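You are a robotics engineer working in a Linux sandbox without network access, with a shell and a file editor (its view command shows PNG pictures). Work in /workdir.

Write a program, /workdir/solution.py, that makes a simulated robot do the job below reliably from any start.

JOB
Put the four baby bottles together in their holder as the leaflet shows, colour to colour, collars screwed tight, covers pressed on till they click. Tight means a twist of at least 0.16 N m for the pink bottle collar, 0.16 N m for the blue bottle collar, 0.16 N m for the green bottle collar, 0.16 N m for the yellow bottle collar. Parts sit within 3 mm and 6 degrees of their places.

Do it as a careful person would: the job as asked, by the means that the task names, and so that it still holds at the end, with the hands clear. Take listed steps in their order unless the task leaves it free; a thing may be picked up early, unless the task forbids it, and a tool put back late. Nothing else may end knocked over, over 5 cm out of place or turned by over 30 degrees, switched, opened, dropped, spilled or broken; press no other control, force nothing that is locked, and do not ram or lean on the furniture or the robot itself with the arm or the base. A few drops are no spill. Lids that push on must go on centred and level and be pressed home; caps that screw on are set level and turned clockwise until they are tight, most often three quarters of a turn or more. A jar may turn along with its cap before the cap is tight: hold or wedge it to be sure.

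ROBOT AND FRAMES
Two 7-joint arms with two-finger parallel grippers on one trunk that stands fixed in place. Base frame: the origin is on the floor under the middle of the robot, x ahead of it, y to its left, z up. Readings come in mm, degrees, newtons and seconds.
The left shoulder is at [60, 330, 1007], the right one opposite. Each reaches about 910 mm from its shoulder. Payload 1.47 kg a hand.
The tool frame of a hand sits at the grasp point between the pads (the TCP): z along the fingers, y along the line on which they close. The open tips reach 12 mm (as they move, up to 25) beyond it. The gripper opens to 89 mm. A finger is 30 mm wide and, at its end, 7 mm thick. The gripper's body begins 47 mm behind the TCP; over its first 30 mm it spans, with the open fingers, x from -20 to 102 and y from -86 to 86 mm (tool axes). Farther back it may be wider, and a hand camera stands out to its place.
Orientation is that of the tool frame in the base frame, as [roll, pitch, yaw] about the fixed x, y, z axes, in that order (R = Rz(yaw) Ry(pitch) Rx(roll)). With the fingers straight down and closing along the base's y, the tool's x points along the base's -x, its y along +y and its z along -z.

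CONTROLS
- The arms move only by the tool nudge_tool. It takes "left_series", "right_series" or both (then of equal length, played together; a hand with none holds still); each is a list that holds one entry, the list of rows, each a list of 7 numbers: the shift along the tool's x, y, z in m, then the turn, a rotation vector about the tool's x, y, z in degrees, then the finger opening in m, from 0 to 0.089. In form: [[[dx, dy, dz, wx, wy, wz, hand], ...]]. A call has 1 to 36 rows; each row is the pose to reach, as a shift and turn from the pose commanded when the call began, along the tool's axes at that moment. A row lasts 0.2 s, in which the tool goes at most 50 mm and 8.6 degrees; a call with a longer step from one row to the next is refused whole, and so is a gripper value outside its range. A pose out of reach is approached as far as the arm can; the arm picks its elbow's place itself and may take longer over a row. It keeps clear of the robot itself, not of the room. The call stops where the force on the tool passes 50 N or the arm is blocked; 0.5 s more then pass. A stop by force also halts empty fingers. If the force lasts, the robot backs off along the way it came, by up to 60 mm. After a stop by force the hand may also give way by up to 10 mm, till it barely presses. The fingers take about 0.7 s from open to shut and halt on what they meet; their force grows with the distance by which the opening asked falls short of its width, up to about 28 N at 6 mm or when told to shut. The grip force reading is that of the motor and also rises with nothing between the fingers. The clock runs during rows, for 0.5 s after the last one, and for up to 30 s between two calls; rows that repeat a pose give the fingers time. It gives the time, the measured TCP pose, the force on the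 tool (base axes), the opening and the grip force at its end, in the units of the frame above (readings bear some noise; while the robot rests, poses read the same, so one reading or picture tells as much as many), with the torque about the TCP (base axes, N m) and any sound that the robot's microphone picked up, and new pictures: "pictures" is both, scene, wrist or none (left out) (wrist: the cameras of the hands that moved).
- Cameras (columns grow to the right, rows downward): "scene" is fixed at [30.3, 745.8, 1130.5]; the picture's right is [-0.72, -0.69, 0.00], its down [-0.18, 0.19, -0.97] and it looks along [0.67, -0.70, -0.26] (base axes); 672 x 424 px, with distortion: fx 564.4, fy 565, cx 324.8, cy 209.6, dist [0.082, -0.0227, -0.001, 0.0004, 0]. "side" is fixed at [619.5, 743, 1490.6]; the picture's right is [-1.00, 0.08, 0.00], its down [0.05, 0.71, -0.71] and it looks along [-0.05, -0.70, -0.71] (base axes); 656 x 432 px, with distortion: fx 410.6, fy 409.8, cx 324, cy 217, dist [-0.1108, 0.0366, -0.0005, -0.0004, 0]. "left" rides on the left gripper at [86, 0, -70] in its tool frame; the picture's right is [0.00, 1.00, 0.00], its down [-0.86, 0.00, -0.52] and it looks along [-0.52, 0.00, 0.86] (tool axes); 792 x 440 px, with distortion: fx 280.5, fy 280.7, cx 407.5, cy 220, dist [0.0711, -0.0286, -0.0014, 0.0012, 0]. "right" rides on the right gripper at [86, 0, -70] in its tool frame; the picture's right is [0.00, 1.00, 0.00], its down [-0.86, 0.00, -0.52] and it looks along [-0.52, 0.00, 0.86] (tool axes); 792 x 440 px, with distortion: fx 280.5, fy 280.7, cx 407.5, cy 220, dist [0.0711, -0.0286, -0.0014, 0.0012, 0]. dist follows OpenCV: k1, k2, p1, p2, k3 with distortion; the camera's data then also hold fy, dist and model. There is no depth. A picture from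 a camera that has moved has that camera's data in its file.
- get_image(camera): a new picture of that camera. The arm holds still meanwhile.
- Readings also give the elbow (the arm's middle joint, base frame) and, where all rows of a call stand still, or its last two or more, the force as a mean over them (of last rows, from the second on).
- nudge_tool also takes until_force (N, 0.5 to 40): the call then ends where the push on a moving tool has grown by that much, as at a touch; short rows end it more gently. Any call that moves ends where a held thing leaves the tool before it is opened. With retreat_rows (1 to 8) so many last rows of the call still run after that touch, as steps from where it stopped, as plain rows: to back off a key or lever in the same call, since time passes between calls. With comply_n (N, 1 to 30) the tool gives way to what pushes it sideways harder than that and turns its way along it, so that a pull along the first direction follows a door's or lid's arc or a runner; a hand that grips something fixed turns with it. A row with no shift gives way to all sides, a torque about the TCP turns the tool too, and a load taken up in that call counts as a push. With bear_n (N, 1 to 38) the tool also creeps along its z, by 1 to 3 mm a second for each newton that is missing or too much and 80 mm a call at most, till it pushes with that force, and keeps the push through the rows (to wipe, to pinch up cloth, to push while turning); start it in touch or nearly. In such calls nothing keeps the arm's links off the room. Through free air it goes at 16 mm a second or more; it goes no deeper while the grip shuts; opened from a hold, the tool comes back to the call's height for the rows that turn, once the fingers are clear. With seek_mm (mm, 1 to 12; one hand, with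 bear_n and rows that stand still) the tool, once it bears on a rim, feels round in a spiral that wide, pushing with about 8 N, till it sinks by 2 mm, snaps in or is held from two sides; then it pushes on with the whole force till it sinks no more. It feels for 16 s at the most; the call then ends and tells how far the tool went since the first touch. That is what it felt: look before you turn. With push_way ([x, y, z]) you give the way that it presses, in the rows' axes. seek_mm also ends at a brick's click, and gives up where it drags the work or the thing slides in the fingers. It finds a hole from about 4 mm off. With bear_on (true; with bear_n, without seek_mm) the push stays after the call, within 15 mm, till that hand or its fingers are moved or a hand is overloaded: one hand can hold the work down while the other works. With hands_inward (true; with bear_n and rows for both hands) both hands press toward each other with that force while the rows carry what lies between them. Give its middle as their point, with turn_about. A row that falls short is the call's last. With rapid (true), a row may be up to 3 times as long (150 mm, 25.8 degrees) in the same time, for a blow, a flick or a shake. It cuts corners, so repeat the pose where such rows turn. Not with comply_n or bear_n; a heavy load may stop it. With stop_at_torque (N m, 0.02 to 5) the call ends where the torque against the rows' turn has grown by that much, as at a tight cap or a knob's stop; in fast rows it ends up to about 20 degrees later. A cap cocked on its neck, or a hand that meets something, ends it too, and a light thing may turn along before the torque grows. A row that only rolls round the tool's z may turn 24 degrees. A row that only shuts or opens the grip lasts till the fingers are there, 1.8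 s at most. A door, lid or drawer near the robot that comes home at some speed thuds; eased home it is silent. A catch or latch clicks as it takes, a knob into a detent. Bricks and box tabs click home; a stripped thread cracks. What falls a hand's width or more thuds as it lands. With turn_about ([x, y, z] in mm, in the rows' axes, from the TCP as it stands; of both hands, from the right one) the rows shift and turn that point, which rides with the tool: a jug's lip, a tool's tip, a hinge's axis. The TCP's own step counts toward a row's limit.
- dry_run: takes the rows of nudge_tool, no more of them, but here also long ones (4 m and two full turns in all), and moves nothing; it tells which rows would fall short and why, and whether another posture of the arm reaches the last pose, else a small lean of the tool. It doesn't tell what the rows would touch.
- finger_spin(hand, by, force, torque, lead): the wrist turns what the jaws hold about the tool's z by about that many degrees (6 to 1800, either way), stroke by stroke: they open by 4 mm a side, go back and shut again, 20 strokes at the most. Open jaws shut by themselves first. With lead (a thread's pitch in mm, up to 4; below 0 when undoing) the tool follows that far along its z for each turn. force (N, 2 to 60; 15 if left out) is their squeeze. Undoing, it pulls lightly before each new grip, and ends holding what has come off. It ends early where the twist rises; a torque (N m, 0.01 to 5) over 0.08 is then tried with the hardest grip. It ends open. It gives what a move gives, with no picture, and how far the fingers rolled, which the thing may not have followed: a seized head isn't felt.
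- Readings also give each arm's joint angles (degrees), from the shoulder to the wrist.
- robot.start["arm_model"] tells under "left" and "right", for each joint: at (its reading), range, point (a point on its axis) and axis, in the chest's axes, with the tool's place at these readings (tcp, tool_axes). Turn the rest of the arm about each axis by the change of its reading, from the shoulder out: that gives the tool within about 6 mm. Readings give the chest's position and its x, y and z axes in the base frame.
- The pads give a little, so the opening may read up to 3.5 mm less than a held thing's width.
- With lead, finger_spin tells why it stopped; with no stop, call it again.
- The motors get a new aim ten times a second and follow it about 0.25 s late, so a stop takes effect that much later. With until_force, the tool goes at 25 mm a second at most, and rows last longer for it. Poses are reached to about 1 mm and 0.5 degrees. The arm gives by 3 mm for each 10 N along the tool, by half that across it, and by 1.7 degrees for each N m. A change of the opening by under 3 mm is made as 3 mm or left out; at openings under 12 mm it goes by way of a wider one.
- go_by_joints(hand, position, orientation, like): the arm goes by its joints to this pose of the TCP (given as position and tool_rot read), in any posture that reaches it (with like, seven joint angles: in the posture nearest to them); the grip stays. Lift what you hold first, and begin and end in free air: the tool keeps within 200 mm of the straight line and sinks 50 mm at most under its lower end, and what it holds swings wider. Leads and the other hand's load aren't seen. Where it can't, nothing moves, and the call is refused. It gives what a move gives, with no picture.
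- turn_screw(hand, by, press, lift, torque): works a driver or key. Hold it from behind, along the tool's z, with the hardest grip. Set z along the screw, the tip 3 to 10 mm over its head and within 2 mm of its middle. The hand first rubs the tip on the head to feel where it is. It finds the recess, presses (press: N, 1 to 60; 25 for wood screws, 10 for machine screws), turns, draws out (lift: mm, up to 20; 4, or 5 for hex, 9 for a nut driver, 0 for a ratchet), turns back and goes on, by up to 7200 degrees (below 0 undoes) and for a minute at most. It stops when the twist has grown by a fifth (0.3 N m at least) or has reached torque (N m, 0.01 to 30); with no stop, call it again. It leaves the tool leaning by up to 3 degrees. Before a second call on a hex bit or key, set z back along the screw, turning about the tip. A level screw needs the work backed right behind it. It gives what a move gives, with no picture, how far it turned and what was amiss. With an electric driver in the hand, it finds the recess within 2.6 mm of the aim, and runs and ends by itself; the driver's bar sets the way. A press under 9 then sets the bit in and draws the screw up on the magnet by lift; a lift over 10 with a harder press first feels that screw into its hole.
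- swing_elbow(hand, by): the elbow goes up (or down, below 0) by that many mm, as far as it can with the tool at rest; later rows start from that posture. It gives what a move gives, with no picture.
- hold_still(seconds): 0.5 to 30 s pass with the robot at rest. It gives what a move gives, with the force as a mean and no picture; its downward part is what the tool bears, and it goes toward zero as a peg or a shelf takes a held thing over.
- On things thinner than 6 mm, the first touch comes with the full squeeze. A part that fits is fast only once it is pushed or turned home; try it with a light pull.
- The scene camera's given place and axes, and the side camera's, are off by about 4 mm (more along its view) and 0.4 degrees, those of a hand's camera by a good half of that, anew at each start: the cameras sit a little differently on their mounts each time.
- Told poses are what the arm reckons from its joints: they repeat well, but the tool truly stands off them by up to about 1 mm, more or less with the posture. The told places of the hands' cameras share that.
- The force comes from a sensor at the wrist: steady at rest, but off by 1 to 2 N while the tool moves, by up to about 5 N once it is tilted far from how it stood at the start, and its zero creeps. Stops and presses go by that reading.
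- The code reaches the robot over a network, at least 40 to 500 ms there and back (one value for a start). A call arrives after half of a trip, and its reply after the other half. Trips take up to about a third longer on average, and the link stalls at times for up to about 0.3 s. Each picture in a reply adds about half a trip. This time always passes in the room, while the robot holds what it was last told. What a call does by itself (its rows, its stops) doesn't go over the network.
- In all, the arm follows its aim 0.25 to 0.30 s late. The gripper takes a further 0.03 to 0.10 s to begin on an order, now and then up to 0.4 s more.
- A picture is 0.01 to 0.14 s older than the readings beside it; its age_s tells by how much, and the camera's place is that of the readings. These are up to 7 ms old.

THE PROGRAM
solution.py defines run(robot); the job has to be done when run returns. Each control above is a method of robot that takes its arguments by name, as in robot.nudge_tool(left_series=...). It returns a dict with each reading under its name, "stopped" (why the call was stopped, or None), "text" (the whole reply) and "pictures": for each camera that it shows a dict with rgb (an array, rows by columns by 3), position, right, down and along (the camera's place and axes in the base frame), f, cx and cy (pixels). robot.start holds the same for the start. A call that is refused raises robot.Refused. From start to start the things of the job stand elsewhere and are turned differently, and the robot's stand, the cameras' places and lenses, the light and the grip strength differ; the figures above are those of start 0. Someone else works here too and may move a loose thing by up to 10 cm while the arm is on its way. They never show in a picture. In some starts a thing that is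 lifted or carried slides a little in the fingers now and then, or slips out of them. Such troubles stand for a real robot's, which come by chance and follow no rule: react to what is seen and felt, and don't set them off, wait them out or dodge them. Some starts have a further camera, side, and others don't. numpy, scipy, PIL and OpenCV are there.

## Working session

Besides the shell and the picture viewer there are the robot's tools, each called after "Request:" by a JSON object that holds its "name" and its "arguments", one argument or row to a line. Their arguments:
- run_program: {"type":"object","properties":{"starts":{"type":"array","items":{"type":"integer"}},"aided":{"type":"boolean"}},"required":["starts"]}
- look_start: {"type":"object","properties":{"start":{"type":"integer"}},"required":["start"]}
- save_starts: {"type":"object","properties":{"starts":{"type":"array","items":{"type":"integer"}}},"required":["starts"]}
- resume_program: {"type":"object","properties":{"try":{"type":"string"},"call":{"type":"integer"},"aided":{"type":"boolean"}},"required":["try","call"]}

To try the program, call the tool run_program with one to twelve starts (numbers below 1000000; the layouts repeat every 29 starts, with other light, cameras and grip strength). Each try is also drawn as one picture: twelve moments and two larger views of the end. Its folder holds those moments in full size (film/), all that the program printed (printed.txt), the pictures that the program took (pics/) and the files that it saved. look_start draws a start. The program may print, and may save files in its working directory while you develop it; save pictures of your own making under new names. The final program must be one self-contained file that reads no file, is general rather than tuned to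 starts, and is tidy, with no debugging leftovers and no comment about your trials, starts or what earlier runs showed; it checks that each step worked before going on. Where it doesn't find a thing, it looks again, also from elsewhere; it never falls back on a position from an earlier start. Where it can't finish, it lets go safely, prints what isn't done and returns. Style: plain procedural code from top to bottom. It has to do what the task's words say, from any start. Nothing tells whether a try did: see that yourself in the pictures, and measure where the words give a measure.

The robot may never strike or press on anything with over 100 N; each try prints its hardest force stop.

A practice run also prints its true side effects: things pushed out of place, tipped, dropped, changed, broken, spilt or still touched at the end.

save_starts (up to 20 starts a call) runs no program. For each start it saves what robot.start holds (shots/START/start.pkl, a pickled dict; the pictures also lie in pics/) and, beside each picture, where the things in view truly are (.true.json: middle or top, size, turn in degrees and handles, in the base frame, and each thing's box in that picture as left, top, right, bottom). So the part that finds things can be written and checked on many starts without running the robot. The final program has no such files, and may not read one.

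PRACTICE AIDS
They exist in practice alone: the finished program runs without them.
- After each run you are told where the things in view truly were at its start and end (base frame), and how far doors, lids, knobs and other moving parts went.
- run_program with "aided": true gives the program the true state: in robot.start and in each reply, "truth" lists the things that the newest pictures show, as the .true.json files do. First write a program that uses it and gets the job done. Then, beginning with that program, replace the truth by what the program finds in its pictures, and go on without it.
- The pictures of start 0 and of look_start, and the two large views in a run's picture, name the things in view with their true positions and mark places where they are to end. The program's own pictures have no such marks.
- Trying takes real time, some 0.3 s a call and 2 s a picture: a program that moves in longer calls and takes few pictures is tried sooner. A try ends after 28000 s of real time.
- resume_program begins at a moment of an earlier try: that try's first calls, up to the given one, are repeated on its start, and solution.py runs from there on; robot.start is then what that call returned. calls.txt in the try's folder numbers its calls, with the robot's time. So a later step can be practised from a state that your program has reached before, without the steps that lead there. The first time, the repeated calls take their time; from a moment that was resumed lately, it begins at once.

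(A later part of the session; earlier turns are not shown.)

```bash
cd /workdir && cat src/head.py src/motion.py src/camera.py src/holder.py
```

```text
"""Put four baby bottles together in their holder: bottles, vent tubes, teats, collars, covers.

All parts are round, so each is found by laying its outline over the edges in the hand cameras' pictures.
Lengths are in mm, angles in degrees, forces in N and twists in N m.
"""
from itertools import product

import cv2
import numpy as np
from scipy.ndimage import binary_opening, label, maximum_filter
from scipy.spatial import ConvexHull
from scipy.spatial.distance import cdist
from scipy.spatial.transform import Rotation as Rot

S = {}  # what the program knows of the robot and the table
UP = np.array([0., 0., 1.])
HANDS = ('left', 'right')
ORDER = ('bottle', 'vent', 'teat', 'collar', 'cover')
COLOURS = ('pink', 'blue', 'green', 'yellow')
PLAIN = ('vent', 'teat')  # alike for all bottles

# The arms: lengths that set their reach, the stretch kept in reserve, and how they yield to a downward push (mm per N).
ARM_LENGTH, WRIST_LENGTH, WRIST_OFFSET, RESERVE = 648.9, 246.8, 76., 22.
GIVE, BOW = .9, .09
FREE_HEIGHT = 210.

# A move worth less than POOR is cramped enough to look for another way; a step is left after so many moves.
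POOR, MOST_TRIES = -7, 8

# Colours as hue angles on the first two tint axes.
TINT_AXES = np.array([[1, -1, 0], [1, 1, -2], [1, 1, 1]]) / np.array([[2 ** .5], [6 ** .5], [3]])
HUE, TEAT_HUE = dict(pink=0, blue=-123, green=161, yellow=82), 73
TAG_STRENGTH = dict(pink=.24, blue=.4, green=.26, yellow=.6)

# The holder, about the middle of its row of wells.
WELL_PITCH, TAG_OFFSET, HOLDER_HEIGHT = 78., 41., 29.5
WELL_PLACES = WELL_PITCH * np.array([1.5, .5, -.5, -1.5])
HOLDER_MIDDLE, HOLDER_HALF = np.array([-7., 0.]), np.array([46., 160.])
CLUTTER_HEIGHT = 64

# profile: (radius, height, shows as a line); painted: the heights that bear the colour; rings: a coarse hull (radius, height).
SHAPE = dict(
    bottle=dict(painted=(51, 62), rings=[(26, 0), (26, 25), (26, 50), (26, 76), (17.5, 98)],
                profile=[(0, 0, 0), (24, 0, 0), (26, 2.5, 1), (26, 49, 1), (26.6, 64, 1), (25.8, 72, 0), (24.5, 76, 0),
                         (17.3, 81.6, 1), (17.3, 98, 1), (14.7, 98, 1), (0, 98, 0)]),
    vent=dict(painted=(58, 68), rings=[(4, 0), (4, 15), (4, 30), (4, 45), (17, 58), (17, 67)],
              profile=[(0, 0, 0), (4, 0, 1), (4, 53, 0), (14.5, 53, 0), (14.5, 58, 0), (17.2, 58, 1), (17, 66.3, 1),
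                       (10.3, 65, 1), (0, 65, 0)]),
    teat=dict(painted=(0, 41), rings=[(14, 0), (17, 5), (12.5, 21), (5.5, 40)],
              profile=[(0, 0, 0), (14, 0, 0), (14, 2.5, 0), (17, 2.5, 0), (17.2, 5, 1), (12.8, 5, 0), (12.5, 13, 0),
                       (11.7, 18, 0), (9.2, 22.5, 0), (5.5, 26, 0), (4.9, 37.2, 1), (3, 39.5, 0), (0, 40, 0)]),
    collar=dict(painted=(-1, 25), rings=[(24, 0), (24, 19), (21.5, 24)],
                profile=[(0, 0, 0), (19, 0, 1), (23.7, 0, 1), (23.8, 18.2, 1), (23.3, 18.9, 0), (21.5, 22.2, 0),
                         (20, 24, 1), (13.4, 24.2, 1), (0, 24.2, 0)]),
    cover=dict(painted=(-1, 46), rings=[(24.5, 0), (24, 32), (20, 45)],
               profile=[(0, 0, 0), (21.5, 0, 1), (24.5, 0, 1), (24.2, 7.5, 1), (23.8, 30, 0), (21.8, 36.5, 0),
                        (19.8, 40.7, 1), (12, 44, 0), (0, 45, 0)]))

# stand, seat: height of the foot over the table, when waiting and when put on; hidden, sunk: how much of it doesn't show then;
# least_fit: a poorer outline fit isn't this part; slack: how far over its seat it may come to rest;
# fallen: the angles from upright at which it can lie on the table.
PART = dict(
    bottle=dict(radius=26, tall=98, stand=0, seat=5, hidden=-1, sunk=25, least_fit=.5, slack=6, fallen=[91]),
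    vent=dict(radius=17, tall=67, stand=10.5, seat=45, hidden=57, sunk=57, least_fit=.6, slack=4, fallen=[77]),
    teat=dict(radius=17, tall=40, stand=0, seat=108, hidden=-1, sunk=2, least_fit=.45, slack=5, fallen=[111]),
    collar=dict(radius=24, tall=24, stand=0, seat=97.5, hidden=-1, sunk=-1, least_fit=.68, slack=2.8, fallen=[90, 180]),
    cover=dict(radius=24.5, tall=45, stand=0, seat=112, hidden=-1, sunk=-1, least_fit=.56, slack=4, fallen=[93, 180]))

# height, inset: where the pads' lowest corners go; width: the part's there; gaps: the openings that tell a good hold;
# soft: the opening below which the part is squashed.
GRIP = dict(
    bottle=dict(height=42, inset=10, width=52, open=70, gaps=(47, 55)),
    vent=dict(height=59, inset=7, width=34, open=50, gaps=(29, 37)),
    teat=dict(height=26, inset=10, width=11, open=32, gaps=(4.5, 13), soft=11.3),
    collar=dict(height=2.5, inset=10, width=48, open=64, gaps=(43, 51)),
    cover=dict(height=7, inset=10, width=48.5, open=64, gaps=(35, 51), soft=47.1),
    ledge=dict(height=18.4, inset=3, width=42, open=56, gaps=(39, 44.5)),
    tips=dict(height=0, inset=0, width=16, open=16))

# Grips for fallen parts: the point at that height on the axis lies depth mm inside the fingertips.
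WAIST = dict(
    bottle=dict(GRIP['bottle'], height=58, depth=8, open=76),
    vent=dict(GRIP['vent'], height=65, depth=4, open=52),
    teat=dict(height=17, depth=8, width=25, open=50, gaps=(8, 36)),
    collar=dict(GRIP['collar'], height=17.5, depth=8, open=68),
    cover=dict(GRIP['cover'], height=20, depth=8, open=70))

# A tight collar: the height of its foot, and the twist to feel, with a margin over the 0.16 asked.
TIGHT_SEAT, TIGHT_TWIST = 92.5, .21
# The pushes down and outward that wedge a bottle in its well while its collar is turned.
WEDGE_DOWN, WEDGE_OUT = 31, 7

# ---------------------------------------------------------------- moving the arms

def turn_z(degrees):
    cos, sin = np.cos(np.radians(degrees)), np.sin(np.radians(degrees))
    return np.array([[cos, -sin, 0], [sin, cos, 0], [0, 0, 1]])


def attitude(yaw, lean):
    """Tool pointing down, its camera toward yaw and its fingers leaning that way."""
    cos, sin = np.cos(np.radians(lean)), np.sin(np.radians(lean))
    return turn_z(yaw) @ [[cos, 0, sin], [0, -1, 0], [sin, 0, -cos]]


def yaw_and_lean(rotation):
    return np.degrees([np.arctan2(rotation[0, 1], -rotation[1, 1]), np.arctan2(rotation[2, 0], -rotation[2, 2])])


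def bearing(hand, point):
    """Yaw of the line from a hand's shoulder to a point."""
    dx, dy = point[:2] - S['shoulder'][hand][:2]
    return np.degrees(np.arctan2(dy, dx))


def outward(hand, point):
    return turn_z(bearing(hand, point))[:, 0]


def spare_reach(hand, position, rotation):
    """By how many mm the arm could still stretch at this pose."""
    wrist = position - WRIST_LENGTH * rotation[:, 2] - S['shoulder'][hand]
    along = wrist @ rotation[:, 2]
    across = np.linalg.norm(wrist - along * rotation[:, 2])
    return ARM_LENGTH - np.hypot(along, across - WRIST_OFFSET)


def within_reach(hand, position, rotation):
    """The pose, drawn toward the shoulder where the arm would be nearly straight."""
    inward = -outward(hand, position)
    for _ in range(300):
        if spare_reach(hand, position, rotation) > RESERVE - 8:
            break
        position = position + inward
    return position, rotation


def reading(hand, name):
    return np.array(S['reply'][f'{hand}_{name}'], float)


def measured(hand):
    return reading(hand, 'position') - S['bias'][hand], Rot.from_euler('xyz', reading(hand, 'tool_rot'), degrees=True).as_matrix()


def force(hand):
    return reading(hand, 'ft_force') - S['zero'][hand]


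def send(hand, rows, **options):
    """Play rows of (position, rotation, opening), given in the base frame, and keep track of the arm's aim."""
    origin, axes = S['aim'][hand]
    series = [[*map(float, axes.T @ (p - origin) / 1000),
               *map(float, Rot.from_matrix(axes.T @ r).as_rotvec(degrees=True)), float(g) / 1000] for p, r, g in rows]
    if 'bear_n' in options:
        options.update(push_way=[float(v) for v in axes.T @ -UP], bear_n=float(np.clip(options['bear_n'] + S['zero'][hand][2], 1, 38)))
    S['reply'] = S['robot'].nudge_tool(**{f'{hand}_series': [series]}, **options)
    S['heard'] += ' '.join(line for line in S['reply']['text'].lower().split('\n') if line.startswith('heard'))
    position, rotation, S['opening'][hand] = rows[-1]
    here, turned = measured(hand)
    if S['reply']['stopped'] or 'seek_mm' in options:
        position, rotation, S['agreed'][hand] = here, turned, 1
    elif 'bear_n' in options:
        position, S['agreed'][hand] = np.r_[position[:2], here[2] - GIVE * force(hand)[2]], 0
    elif np.linalg.norm(position - origin) > 5 and np.linalg.norm(force(hand)) < 2.5:
        S['agreed'][hand] += 1
        weight = 1 / min(S['agreed'][hand], 6) if np.linalg.norm(here - position) < 6 else 1
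        position = position + weight * (here - position)
        rotation = rotation @ Rot.from_rotvec(weight * Rot.from_matrix(rotation.T @ turned).as_rotvec()).as_matrix()
    S['aim'][hand] = position, rotation
    return not S['reply']['stopped']


def poses_between(start, goal, step):
    """Evenly spaced poses on the straight line after start, up to goal."""
    first, last = yaw_and_lean(start[1]), yaw_and_lean(goal[1])
    count = int(max(np.linalg.norm(goal[0] - start[0]) / step, np.linalg.norm(last - first) / 7.8)) + 1
    return [(start[0] + (goal[0] - start[0]) * t, attitude(*first + (last - first) * t)) for t in np.arange(1, count + 1) / count]


def move(hand, way, opening=None, step=38., settle=0, **options):
    """Go through the poses of way in straight lines; False if the arm was stopped."""
    opening = S['opening'][hand] if opening is None else opening
    for _ in range(2):
        corners = [S['aim'][hand]] + [within_reach(hand, *pose) for pose in way]
        way = [pose for start, goal in zip(corners, corners[1:]) for pose in poses_between(start, goal, step)]
    rows = [(*pose, opening) for pose in way + way[-1:] * settle]
    while len(rows) > 36:
        if not send(hand, rows[:30], **{name: value for name, value in options.items() if name != 'pictures'}):
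            return False
        rows = rows[30:]
    return send(hand, rows, **options)


def stay(hand, count=1, opening=None, **options):
    opening = S['opening'][hand] if opening is None else opening
    return send(hand, [(*S['aim'][hand], opening)] * count, **options)


def raised(pose, height):
    return pose[0] + height * UP, pose[1]


def way_over(hand, goal):
    """Up to a height that is free of everything on the table, across, and down to a pose."""
    ends = [raised(pose, max(S['free_height'] - pose[0][2], 0)) for pose in (S['aim'][hand], goal)]
    return ends + [goal]


def park(hand):
    move(hand, way_over(hand, (S['shoulder'][hand] * [1, 1.4, 1] + [400, 0, 20], attitude(0, 12))), opening=89)


def unfold(hand):
    """Bring an arm into the posture that it works in: elbow up, camera facing outward. False if it can't get there."""
    orientation = Rot.from_matrix(attitude(0, 12)).as_euler('xyz', degrees=True).tolist()
    for ahead, wider in ((440, 1.2), (400, 1.4), (480, 1.)):
        home = S['shoulder'][hand] * [1, wider, 1] + [ahead, 0, 20]
        try:
            S['reply'] = S['robot'].go_by_joints(hand=hand, position=home.tolist(), orientation=orientation, like=[0, 0, 0, 120, 0, 50, 0])
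        except S['robot'].Refused:
            continue
        S['aim'][hand], S['agreed'][hand] = measured(hand), 1
        return True
    return False


def use(hand):
    """Make room for one hand by parking the other, and unwind its arm if the joints are wandering toward their ends."""
    if S['busy'] not in (None, hand):
        park(S['busy'])
    S['busy'] = hand
    joints = reading(hand, 'joint angles')
    if np.abs(joints[[0, 2]]).max() > (110 if joints[1] > 0 else 45) or abs(joints[4]) > 115:
        park(hand)
        unfold(hand)


def tip_length(opening):
    """How far the fingertips reach beyond the TCP."""
    return np.sqrt(55 ** 2 - (opening / 2 - 9) ** 2) - 30


def grasp_pose(foot, yaw, lean, grip):
    """Tool pose whose lowest pad corners stand grip['height'] over a part's foot, grip['inset'] short of its axis."""
    rotation = attitude(yaw, lean)
    contact = foot + (grip['height'] + grip['inset'] * np.sin(np.radians(lean))) * UP
    return contact - rotation @ [grip['inset'] - 15, 0, tip_length(grip['width'])], rotation


def hold_pose(part, yaw, lean, grip):
    """Tool pose that holds a part with a grip; one by the waist keeps the pads' corners off the table."""
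    if 'depth' not in grip:
        return grasp_pose(part['foot'], yaw, lean, grip)
    rotation, waist = attitude(yaw, lean), part['foot'] + grip['height'] * part['axis']
    waist[2] = max(waist[2], table_height() + 2 + np.abs(rotation[2]) @ [15, 0, grip['depth']])
    return waist - rotation[:, 2] * (tip_length(grip['width']) - grip['depth']), rotation


def touch_pose(hand, spot):
    """The most upright pose within easy reach that sets the fingertips on a spot."""
    poses = [grasp_pose(spot, bearing(hand, spot), lean, GRIP['tips']) for lean in range(18, 41, 2)]
    return next((pose for pose in poses if spare_reach(hand, *pose) > RESERVE + 10), poses[-1])


def gripper_points(opening):
    """Points on the outline of fingers, links, body, camera and wrist, in the tool frame."""
    half, tip = opening / 2, tip_length(opening)
    finger = [(x, half + y, tip - z) for x in (-15, 0, 15) for y, z in ((0, 0), (6.5, 0), (6.5, 20), (8, 40))]
    finger += [(x, half + y, tip - z) for x in (-8, 8) for y, z in ((12.5, 10), (12.5, 25), (15, 42), (32, 59), (49, 76))]
    body = [(x, y, z) for x, z in ((-22, -49), (30, -49)) for y in (0, 25, 50)]
    body += [(x, y, z) for x, z in ((-57, -85), (52, -70), (74, -81), (98, -69), (110, -90)) for y in (0, 20)]
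    wrist = [(x, y, z) for x, y in ((-50, 0), (-35, 35), (0, 50), (35, 35), (50, 0)) for z in (-130, -190, -250)]
    side = np.array(finger + body + wrist, float)
    return np.vstack([side, side * [1, -1, 1]])


def post_distances(points, posts):
    """How far each point is aside of, and above, each of some upright cylinders (x, y, radius, top)."""
    posts = np.vstack([(0, 0, 0, -1e3), np.reshape(posts, (-1, 4))])
    return cdist(points[:, :2], posts[:, :2]) - posts[:, 2], points[:, 2:3] - posts[:, 3]


def clearances(points, posts):
    return np.maximum(*post_distances(points, posts)).min(1)

# ---------------------------------------------------------------- pictures

def make_view(hand, picture, tool, gap):
    """A hand camera's picture with its place, its edge maps and the pixels that the fingers fill."""
    left, _, right = np.linalg.svd(np.array([picture['right'], picture['down'], picture['along']], float).T)
    view = dict(hand=hand, told=(np.array(picture['position']) - S['bias'][hand], left @ right), tool=tool, gap=gap,
                focal=np.array([picture['f'], picture['fy']], float), dist=np.array(picture['dist'], float),
                middle=np.array([picture['cx'], picture['cy']], float))
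    mount_view(view, S['mount'][hand])
    smooth = cv2.GaussianBlur(np.asarray(picture['rgb'], np.float32), (0, 0), 1.)
    light = (smooth / 255) ** 1.5
    grey = light.mean(2, keepdims=True)
    gx, gy = (cv2.Sobel(grey + 1.6 * (light - grey), cv2.CV_32F, *order, scale=1 / 8) for order in ((1, 0), (0, 1)))
    xx, yy, xy = (gx * gx).mean(2), (gy * gy).mean(2), (gx * gy).mean(2)
    level = cv2.GaussianBlur(xx + yy, (0, 0), 2.) + 4 * np.median(xx + yy) + 1e-6
    view['log'], view['edges'] = np.log(smooth + 8), np.dstack([(xx - yy) / level, 2 * xy / level])
    view['fingers'] = finger_mask(view)
    return view


def look(hand, way, **options):
    """Go through the poses of way, come to rest and take a picture."""
    if not move(hand, way, settle=3, pictures='wrist', **options):
        stay(hand, 2, pictures='wrist')
    S['zero'][hand] = reading(hand, 'ft_force').clip(-4, 4)
    return make_view(hand, S['reply']['pictures'][hand], measured(hand), float(reading(hand, 'finger_gap')))


def look_at(hand, target, distance, turn=0):
    """A view of a place from a distance, with the hand turned by some degrees from its natural yaw."""
    use(hand)
    for lean in range(20, 41, 2):
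        rotation = attitude(bearing(hand, target) + turn, lean)
        if spare_reach(hand, target - distance * rotation[:, 2], rotation) > RESERVE:
            break
    return look(hand, way_over(hand, (target - distance * rotation[:, 2], rotation)), opening=89)


def mount_view(view, mount):
    """Set a view's place from the told one and the camera's shift (mm) and turn (degrees) on its mount."""
    position, axes = view['told']
    view['eye'], view['axes'] = position + axes @ mount[:3], axes @ Rot.from_rotvec(mount[3:], degrees=True).as_matrix()
    return view


def distort(view, x, y):
    k1, k2, p1, p2, k3 = view['dist']
    r = np.minimum(x * x + y * y, 3.2)
    return x * k + 2 * p1 * x * y + p2 * (r + 2 * x * x), y * k + p1 * (r + 2 * y * y) + 2 * p2 * x * y


def project(view, points):
    local = (points - view['eye']) @ view['axes']
    depth = np.maximum(local[..., 2], 1.)
    x, y = (np.clip(local[..., i] / depth, -3, 3) for i in (0, 1))
    return np.stack(distort(view, x, y), -1) * view['focal'] + view['middle']


def onto_plane(view, pixel, height):
    """Where a pixel's ray meets the level plane at a height."""
    seen = (np.asarray(pixel, float) - view['middle']) / view['focal']
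    ideal = seen
    for _ in range(10):
        ideal = ideal + seen - np.array(distort(view, *ideal))
    ray = view['axes'] @ [*ideal, 1]
    return view['eye'] + ray * (height - view['eye'][2]) / ray[2]


def sample(image, pixels, outside=0):
    """Image values at an array of pixel places, interpolated."""
    flat = pixels.reshape(-1, 2).astype(np.float32)
    grid = np.pad(flat, ((0, -len(flat) % 1024 + 1024), (0, 0))).reshape(-1, 1024, 2)
    values = cv2.remap(image, grid, None, cv2.INTER_LINEAR, borderMode=cv2.BORDER_CONSTANT, borderValue=[outside] * 4)
    return values.reshape(-1, *image.shape[2:])[:len(flat)].reshape(*pixels.shape[:-1], *image.shape[2:])


def finger_mask(view):
    """1 on the fingers, 2 on the gripper's body and the picture's rim, else 0."""
    half, tip = view['gap'] / 2, tip_length(view['gap'])
    pad = [(x, half + y, tip - z) for x in (-15, 15) for y in (0, 7) for z in (0, 50)]
    back = [(x, half + y, tip - z) for x in (-10, 10) for y in (0, 14) for z in (10, 45)]
    link = [(x, y, z) for x in (-17, 17) for y, z in ((half, tip - 36), (half + 20, tip - 36), (half + 55, tip - 70), (14, -48), (75, -55))]
    mask = np.zeros(view['log'].shape[:2], np.uint8)
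    for piece in (pad, back, link):
        for side in (1, -1):
            corners = (np.array(piece) * [1, side, 1]) @ view['tool'][1].T + view['tool'][0]
            cv2.fillConvexPoly(mask, cv2.convexHull(project(view, corners).round().astype(np.int32)), 1)
    mask = cv2.dilate(mask, np.ones((9, 9), np.uint8))
    mask[-22:], mask[:2], mask[:, :2], mask[:, -2:] = 2, 2, 2, 2
    return mask.astype(np.float32)


def in_sight(view, points, pixels):
    """Which points are in the picture and not behind the fingers."""
    between = np.abs((points - view['tool'][0]) @ view['tool'][1][:, 1]) < view['gap'] / 2 + 1
    return sample(view['fingers'], pixels, 2) < np.where(between, 1.2, .2)

# ---------------------------------------------------------------- the holder, and the cameras' mounts

def holder_frame(pose, points):
    """Points given in the plane of the holder's top, in the base frame; pose is x, y, z, yaw."""
    points = np.asarray(points, float)
    return points @ turn_z(pose[3])[:, :2].T + pose[:3]


def holder_outline():
    """Points on the rims of wells and tags, each with the way from dark to bright."""
    ring = [(np.cos(a), np.sin(a)) for a in np.arange(32) * np.pi / 16]
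    marks = [(27 * c, 27 * s, c, s) for c, s in ring]
    marks += [(7 * side - TAG_OFFSET, y, side, 0) for side in (1, -1) for y in np.linspace(-16, 16, 7)]
    marks += [(x - TAG_OFFSET, 20 * side, 0, side) for side in (1, -1) for x in (-3.5, 0, 3.5)]
    marks = np.concatenate([np.array(marks) + [0, y, 0, 0] for y in WELL_PLACES])
    return marks[:, :2], marks[:, 2:]


def holder_edges(view, pose, reach):
    """The holder's edges as found within reach pixels of where the pose puts them: index, pixel and normal."""
    marks, ways = holder_outline()
    points = holder_frame(pose, marks)
    pixels = project(view, points)
    along = project(view, holder_frame(pose, marks + .1 * ways[:, ::-1] * [-1, 1])) - pixels
    normals = along[:, ::-1] * [1, -1] / (np.linalg.norm(along, axis=1, keepdims=True) + 1e-9)
    normals *= np.sign(((project(view, holder_frame(pose, marks + .1 * ways)) - pixels) * normals).sum(1))[:, None]
    steps = np.arange(-reach - 1, reach + 1.1, .5)
    across = sample(np.exp(view['log']).mean(2), pixels[:, None] + steps[:, None] * normals[:, None])
    rise = (across[:, 2:] - across[:, :-2]) / (across.max(1, keepdims=True) + 1)
    best, rows = rise[:, 1:-1].argmax(1) + 1, np.arange(len(rise))
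    before, peak, after = (rise[rows, best + i] for i in (-1, 0, 1))
    offsets = steps[best + 1] + np.clip(.25 * (before - after) / np.minimum(before - 2 * peak + after, -1e-6), -.5, .5)
    found = np.flatnonzero((peak > .025) & (peak >= np.maximum(before, after)) & in_sight(view, points, pixels))
    return found, (pixels + offsets[:, None] * normals)[found], normals[found]


def fit_holder(views, pose, mount, spread, reaches=(9, 5, 3, 2)):
    """Holder pose and camera mount that suit the views best, and the share of the outline that they explain."""
    marks, first = holder_outline()[0], np.r_[pose, mount]
    guess = first
    for reach in reaches:
        edges = [holder_edges(mount_view(view, guess[4:]), guess[:4], reach) for view in views]

        def misses(values):
            points = holder_frame(values[:4], marks)
            return np.concatenate([((project(mount_view(view, values[4:]), points[found]) - pixels) * normals).sum(1)
                                   for view, (found, pixels, normals) in zip(views, edges)])

        for _ in range(3):
            miss = misses(guess)
            slopes = np.array([(misses(guess + step) - miss) / .01 for step in np.diag(spread) * .01]).T
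            weighted = slopes.T / (1 + (miss / (.25 * reach)) ** 2)
            guess = guess - spread * np.linalg.solve(weighted @ slopes + np.eye(10), weighted @ miss + (guess - first) / spread)
    return guess[:4], guess[4:], np.sum(np.abs(misses(guess)) < 1) / (len(marks) * len(views))


def spot_holder(view):
    """Rough pose of the holder and the colours of its wells, from a row of four tags; None if there is none."""
    brightness = view['log'].mean(2)
    tint = (view['log'] - np.median(view['log'][brightness >= np.percentile(brightness, 96)], axis=0)) @ TINT_AXES.T
    spots = []
    for colour in COLOURS:
        hue = np.radians(HUE[colour])
        strength = tint[..., 0] * np.cos(hue) + tint[..., 1] * np.sin(hue)
        mask = (strength > TAG_STRENGTH[colour]) & (strength > .92 * np.hypot(tint[..., 0], tint[..., 1]))
        _, _, stats, middles = cv2.connectedComponentsWithStats(mask.astype(np.uint8))
        spots.append([onto_plane(view, m, view['eye'][2] - 1) - view['eye'] for s, m in zip(stats[1:], middles[1:]) if 50 < s[4] < 3000][:12])
    best = None
    for rays in product(*spots):
        rays = np.array(rays)
        order = np.argsort(-rays[:, np.ptp(rays, axis=0).argmax()])
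        steps = np.diff(rays[order], axis=0)
        pitch = np.linalg.norm(steps.mean(0))
        if np.abs(steps - steps.mean(0)).max() < .1 * pitch and 100 < WELL_PITCH / pitch < 600:
            for row in (order, order[::-1]):
                line = rays[row[0]] - rays[row[-1]]
                yaw = np.degrees(np.arctan2(-line[0], line[1]))
                pose = np.r_[view['eye'] + rays.mean(0) * WELL_PITCH / pitch + turn_z(yaw)[:, 0] * TAG_OFFSET, yaw]
                pose, _, share = fit_holder([view], pose, S['mount'][view['hand']], np.array([9, 9, 9, 3] + [1e-3] * 6))
                if share > .55 and (best is None or share > best[0]):
                    best = share, pose, [COLOURS[i] for i in row]
    return best and best[1:]


def holder_white(views, pose):
    """The colour of the holder's top between its wells, as these views show it."""
    points = holder_frame(pose, [(x, y) for x in (-38, -25, 0, 25) for y in (-WELL_PITCH, 0, WELL_PITCH)])
    seen = [sample(view['log'], project(view, points))[in_sight(view, points, project(view, points))] for view in views]
    seen = np.concatenate(seen)
    seen = seen[np.argsort(seen.max(1))][len(seen) // 4:max(len(seen) * 3 // 4, 1)]
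    return seen.mean(0)


def feel_holder(hand, pose):
    """The height of the holder's top by a light touch between its middle wells; None if nothing was felt."""
    goal = touch_pose(hand, holder_frame(pose, (-28, 0)))
    move(hand, [raised(goal, 60), raised(goal, 18)], opening=GRIP['tips']['open'])
    touched = not move(hand, [raised(goal, -18)], step=1.5, until_force=2.5)
    position, rotation = measured(hand)
    height = (position + rotation @ [-15, 0, tip_length(reading(hand, 'finger_gap'))])[2]
    move(hand, [raised(goal, 60)])
    return height if touched else None


def meet_holder(hand):
    """Find the holder with one hand and learn how that hand's camera sits; False if the holder isn't found."""
    places = [S['shoulder'][hand] * [1, across, 1] + [ahead, 0, -260] for ahead in (680, 560, 780) for across in (.4, -.1, 1)]
    for place in ([S['holder'][:3]] if 'holder' in S else []) + places:
        view = look_at(hand, place, 290)
        found = spot_holder(view)
        if found:
            break
    else:
        return False
    pose, S['wells'] = found
    S['free_height'] = pose[2] + FREE_HEIGHT - HOLDER_HEIGHT - 40
    views = [view] + [look_at(hand, pose[:3], 175, turn) for turn in (50, -50, 0)]
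    S['free_height'] += 40
    spread = np.array([9, 9, 9, 3, 1.5, 1.5, 5, .25, .25, .25])
    pose, mount, _ = fit_holder(views, pose, np.zeros(6), spread)
    height = feel_holder(hand, pose)
    if height is not None:
        pose[2], spread[2] = height, .05
        pose, mount, _ = fit_holder(views, pose, np.zeros(6), spread, (16, 9, 5, 3, 2))
    S['mount'][hand] = mount
    S['white'][hand] = holder_white([mount_view(view, mount) for view in views], pose)
    S['bias'][hand] = pose[:3] - S.setdefault('holder', pose)[:3]
    S['aim'][hand] = S['aim'][hand][0] - S['bias'][hand], S['aim'][hand][1]
    return True
```

```bash
cd /workdir && cat src/fasten.py src/main.py
```

```text
# ---------------------------------------------------------------- screwing and pressing

def bear(hand, foot, yaws, grip, push):
    """Push down with the grip on the upright line through foot while turning through yaws; False if the arm was stopped.

    The arm bows outward under a push, so it aims inward by a part of that."""
    height, lean = S['aim'][hand][0][2], yaw_and_lean(S['aim'][hand][1])[1]
    centre = foot - BOW * push * outward(hand, foot)
    poses = [grasp_pose(centre, yaw, lean, grip) for yaw in yaws]
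    return send(hand, [(np.r_[position[:2], height], rotation, S['opening'][hand]) for position, rotation in poses], bear_n=push)


def ease(hand, foot, grip):
    """Take the push off and bring the bottle upright again."""
    for _ in range(2):
        if bear(hand, foot, [yaw_and_lean(S['aim'][hand][1])[0]] * 7, grip, 1):
            break


def twist(hand, foot, rest):
    """The twist that holds the hand back from turning clockwise about the upright line through foot."""
    return (reading(hand, 'ft_torque') - rest + np.cross(measured(hand)[0] - foot, force(hand)) / 1000)[2]


def land_on_ledge(hand, foot, yaw, lean):
    """Swing to a yaw and set the fingertips on a collar's ledge. Returns whether they got there, and how high its foot seems to be."""
    grip = GRIP['ledge']
    swing = np.linspace(yaw_and_lean(S['aim'][hand][1])[0], yaw, 13)
    move(hand, [grasp_pose(foot + 3.5 * UP, turn, lean, grip) for turn in swing], opening=grip['open'])
    stay(hand, opening=grip['width'])
    S['zero'][hand] = reading(hand, 'ft_force').clip(-4, 4)
    if not holding(hand, grip):
        stay(hand, opening=grip['open'])
        return False, foot[2] + 3
    pose = grasp_pose(foot, yaw, lean, grip)
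    touched = not move(hand, [raised(pose, -6)], step=.8, until_force=3)
    return touched, foot[2] + measured(hand)[0][2] - pose[0][2]


def stroke(hand, foot, yaws, push):
    """Grip the collar over its ledge and turn it through the yaws, wedging its bottle. Returns the twists felt at those reached."""
    grip, rest, twists, centre = GRIP['ledge'], reading(hand, 'ft_torque'), [], foot
    stay(hand, opening=grip['width'] - 7)
    if holding(hand, grip):
        if bear(hand, foot, [yaws[0]] * 8, grip, push):
            for start, end in zip(yaws, yaws[1:]):
                centre = centre + outward(hand, foot) * np.clip((WEDGE_OUT + force(hand) @ outward(hand, foot)) / 7, -.8, .8)
                if not (holding(hand, grip) and bear(hand, centre, np.linspace(start, end, 5)[1:], grip, push)):
                    break
                twists.append(twist(hand, foot, rest))
        ease(hand, foot, grip)
    stay(hand, opening=grip['open'])
    return np.array(twists)


def screw_tight(collar):
    """Turn a collar down till its twist tells that it is tight; False if it doesn't get there."""
    foot, span, grip = collar['foot'].copy(), 44, GRIP['ledge']

    def reaches(hand, lean):
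        poses = [grasp_pose(foot, bearing(hand, foot) + turn, lean, grip) for turn in (-span, 0, span)]
        return min(spare_reach(hand, *pose) for pose in poses) > RESERVE

    lean, _, hand = min(((lean, hand != S['busy'], hand) for hand, lean in product(HANDS, range(20, 41, 2)) if reaches(hand, lean)),
                        default=(40, 0, S['busy']))
    use(hand)
    yaws = bearing(hand, foot) + np.linspace(span, -span, 5)
    move(hand, way_over(hand, raised(grasp_pose(foot, yaws[0], lean, grip), 30)), opening=grip['open'])
    tight_height, push, free, felt = table_height() + TIGHT_SEAT, WEDGE_DOWN, [], 0
    for _ in range(20):
        landed, height = land_on_ledge(hand, foot, yaws[0], lean)
        foot[2] = np.clip(height, tight_height - 2, tight_height + 12)
        twists = stroke(hand, foot, yaws, push) if landed else np.zeros(0)
        if len(twists) == len(yaws) - 1 and len(free) < 5:
            free.append(twists)
        idle = np.median(free, axis=0).clip(-.08, .06) if free else np.zeros(len(yaws))
        felt += np.sum(twists - idle[:len(twists)] > TIGHT_TWIST)
        if felt >= 3:
            break
    collar['foot'] = np.r_[foot[:2], np.clip(foot[2], tight_height, None)]
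    seen = let_go(hand, grip, collar)
    collar['foot'] = seen['foot'] if seen else collar['foot']
    return felt > 0 and foot[2] < tight_height + 2.5


def press(hand, foot, grip, pushes):
    """Push a cover home, harder each time till it clicks; False if it doesn't."""
    S['heard'] = ''
    for push in pushes:
        if not clicked():
            bear(hand, foot, [yaw_and_lean(S['aim'][hand][1])[0]] * 10, grip, push)
    ease(hand, foot, grip)
    return clicked()


def press_top(cover):
    """Push a cover home with the fingertips on its top."""
    top = cover['foot'] + PART['cover']['tall'] * UP
    hand = min(HANDS, key=lambda hand: np.linalg.norm(top - S['shoulder'][hand]))
    use(hand)
    pose = touch_pose(hand, top)
    move(hand, way_over(hand, raised(pose, 12)), opening=GRIP['tips']['open'])
    S['zero'][hand] = reading(hand, 'ft_force').clip(-4, 4)
    home = not move(hand, [raised(pose, -7)], step=2, until_force=3) and press(hand, top, GRIP['tips'], (28, 34, 38))
    move(hand, [raised(pose, 30)])
    return home


def clicked():
    return 'snap' in S['heard'] or 'click' in S['heard']

# ---------------------------------------------------------------- the job

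def seat_on(hand, load, colour, rotation):
    """Carry the load to a bottle and let it into its seat. Returns the seat, or None once the load is lost or put aside."""
    kind, stack = load['kind'], S['stacks'][colour]
    for seek in (5, 8, 8):
        seat = seat_for(kind, colour)
        load, view = bring_near(hand, load, seat, rotation)
        if load is None:
            return None
        if len(stack) > 1:
            below = seen_again([view], stack[-1], 5)
            if below is None:
                break
            seat[:2] += (below['foot'] - seat)[:2] / 2
        if seat_load(hand, load, seat, rotation, seek):
            return seat
    put_aside(hand, load)
    return None


def put_on(hand, load, colour, rotation):
    """Put the load on a bottle and check it. False if the table may now be otherwise than noted."""
    S['heard'] = ''
    seat = seat_on(hand, load, colour, rotation)
    if seat is None:
        return False
    kind, grip = load['kind'], load['grip']
    part = seated_part(kind, colour)
    if kind == 'cover' and (clicked() or press(hand, seat, grip, (20, 27))):
        part['fast'] = True
    found = let_go(hand, grip, dict(part, foot=seat))
    miss = np.linalg.norm(found['foot'] - seat) if found else np.inf
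    if kind == 'teat' and 1.7 + S['tries'][kind, colour] / 2 < miss < 12:
        S['loose'].append(found)
        return True
    S['stacks'][colour].append(found if miss < 6 else part)
    return miss < 6


def carry_out(plan, colour):
    """Make a planned move. False if the table may now be otherwise than noted."""
    hand = plan['hand']
    use(hand)
    S['load'] = take(hand, plan['part'], *plan['take'], plan['grip'])
    if S['load'] is None:
        S['vain'].append(hold_pose(plan['part'], *plan['take'], plan['grip']))
    elif on_holder(plan['goal']):
        return put_on(hand, S['load'], colour, attitude(*plan['leave']))
    else:
        set_down(hand, S['load'], plan['goal'], attitude(*plan['leave']))
    return False


def fasten(stack):
    """Screw down or press home a bottle's top part, unless that is done."""
    top = stack[-1]
    if top['kind'] == 'collar' and 'fast' not in top:
        top['fast'] = screw_tight(top)
    if top['kind'] == 'cover' and 'fast' not in top:
        top['fast'] = press_top(top)


def open_steps():
    """The steps that are due in the leaflet's order: those tried least first, then the bottle farthest from such parts."""
    def distance(kind, colour):
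        return sum(np.linalg.norm(part['foot'] - seat_for(kind, colour)) for part in S['loose'] if part['kind'] == kind)

    steps = [(kind, colour) for kind in ORDER for colour, stack in S['stacks'].items()
             if len(stack) == ORDER.index(kind) and S['tries'][kind, colour] < MOST_TRIES]
    return sorted((step for step in steps if step[0] == steps[0][0]), key=lambda step: (S['tries'][step], -distance(*step)))


def next_move(steps):
    """The first of the steps with a good plan, else the one with the best; the plan is None if none has any."""
    options = []
    for step in steps:
        options.append((step, plan_step(*step)))
        if options[-1][1] and options[-1][1]['worth'] > POOR:
            break
    return max(options, key=lambda option: option[1]['worth'] if option[1] else -np.inf)


def assemble():
    S['tries'] = dict.fromkeys(product(ORDER, COLOURS), 0)
    as_noted = False
    while True:
        if not as_noted:
            survey()
        for stack in filter(None, S['stacks'].values()):
            fasten(stack)
        if not open_steps():
            return
        step, plan = next_move(open_steps())
        S['tries'][step] += 1 if plan else MOST_TRIES / 2
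        as_noted = bool(plan) and carry_out(plan, step[1])


def clear_away():
    """Set down or let go of whatever the working hand holds, and park it."""
    hand = S['busy']
    if S['opening'][hand] == 0:
        put_aside(hand, S['load'])
    stay(hand, opening=max(S['opening'][hand], 64))
    park(hand)


def undone():
    missing = [f'{colour} bottle: {", ".join(ORDER[len(stack):])} not put on' for colour, stack in S['stacks'].items() if len(stack) < len(ORDER)]
    return missing + [f'{colour} {part["kind"]}: not known to be {"tight" if part["kind"] == "collar" else "clicked home"}'
                      for colour, stack in S['stacks'].items() for part in stack[3:] if not part.get('fast')]


def run(robot):
    S.clear()
    S.update(robot=robot, reply=robot.start, heard='', busy=None, aim={}, white={}, loose=[], vain=[],
             stacks={colour: [] for colour in COLOURS}, opening=dict.fromkeys(HANDS, 89), agreed=dict.fromkeys(HANDS, 1),
             bias=dict.fromkeys(HANDS, np.zeros(3)), zero=dict.fromkeys(HANDS, np.zeros(3)), mount=dict.fromkeys(HANDS, np.zeros(6)),
             shoulder={hand: np.add(robot.start['chest position'], robot.start['arm_model'][hand]['point'][0]) for hand in HANDS})
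    S['free_height'] = S['shoulder']['left'][2] - 20
    if not all(map(unfold, HANDS)):
        print('Not done - the arms could not take up their working posture.')
        return
    if not all(map(meet_holder, HANDS)):
        clear_away()
        print('Not done - the holder was not found.')
        return
    for _ in range(2):
        if missing_parts():
            try:
                assemble()
            except robot.Refused as refusal:
                print('A move was refused:', refusal)
            clear_away()
    print('Not done - ' + '; '.join(undone()) if undone() else 'All four bottles are put together.')
```

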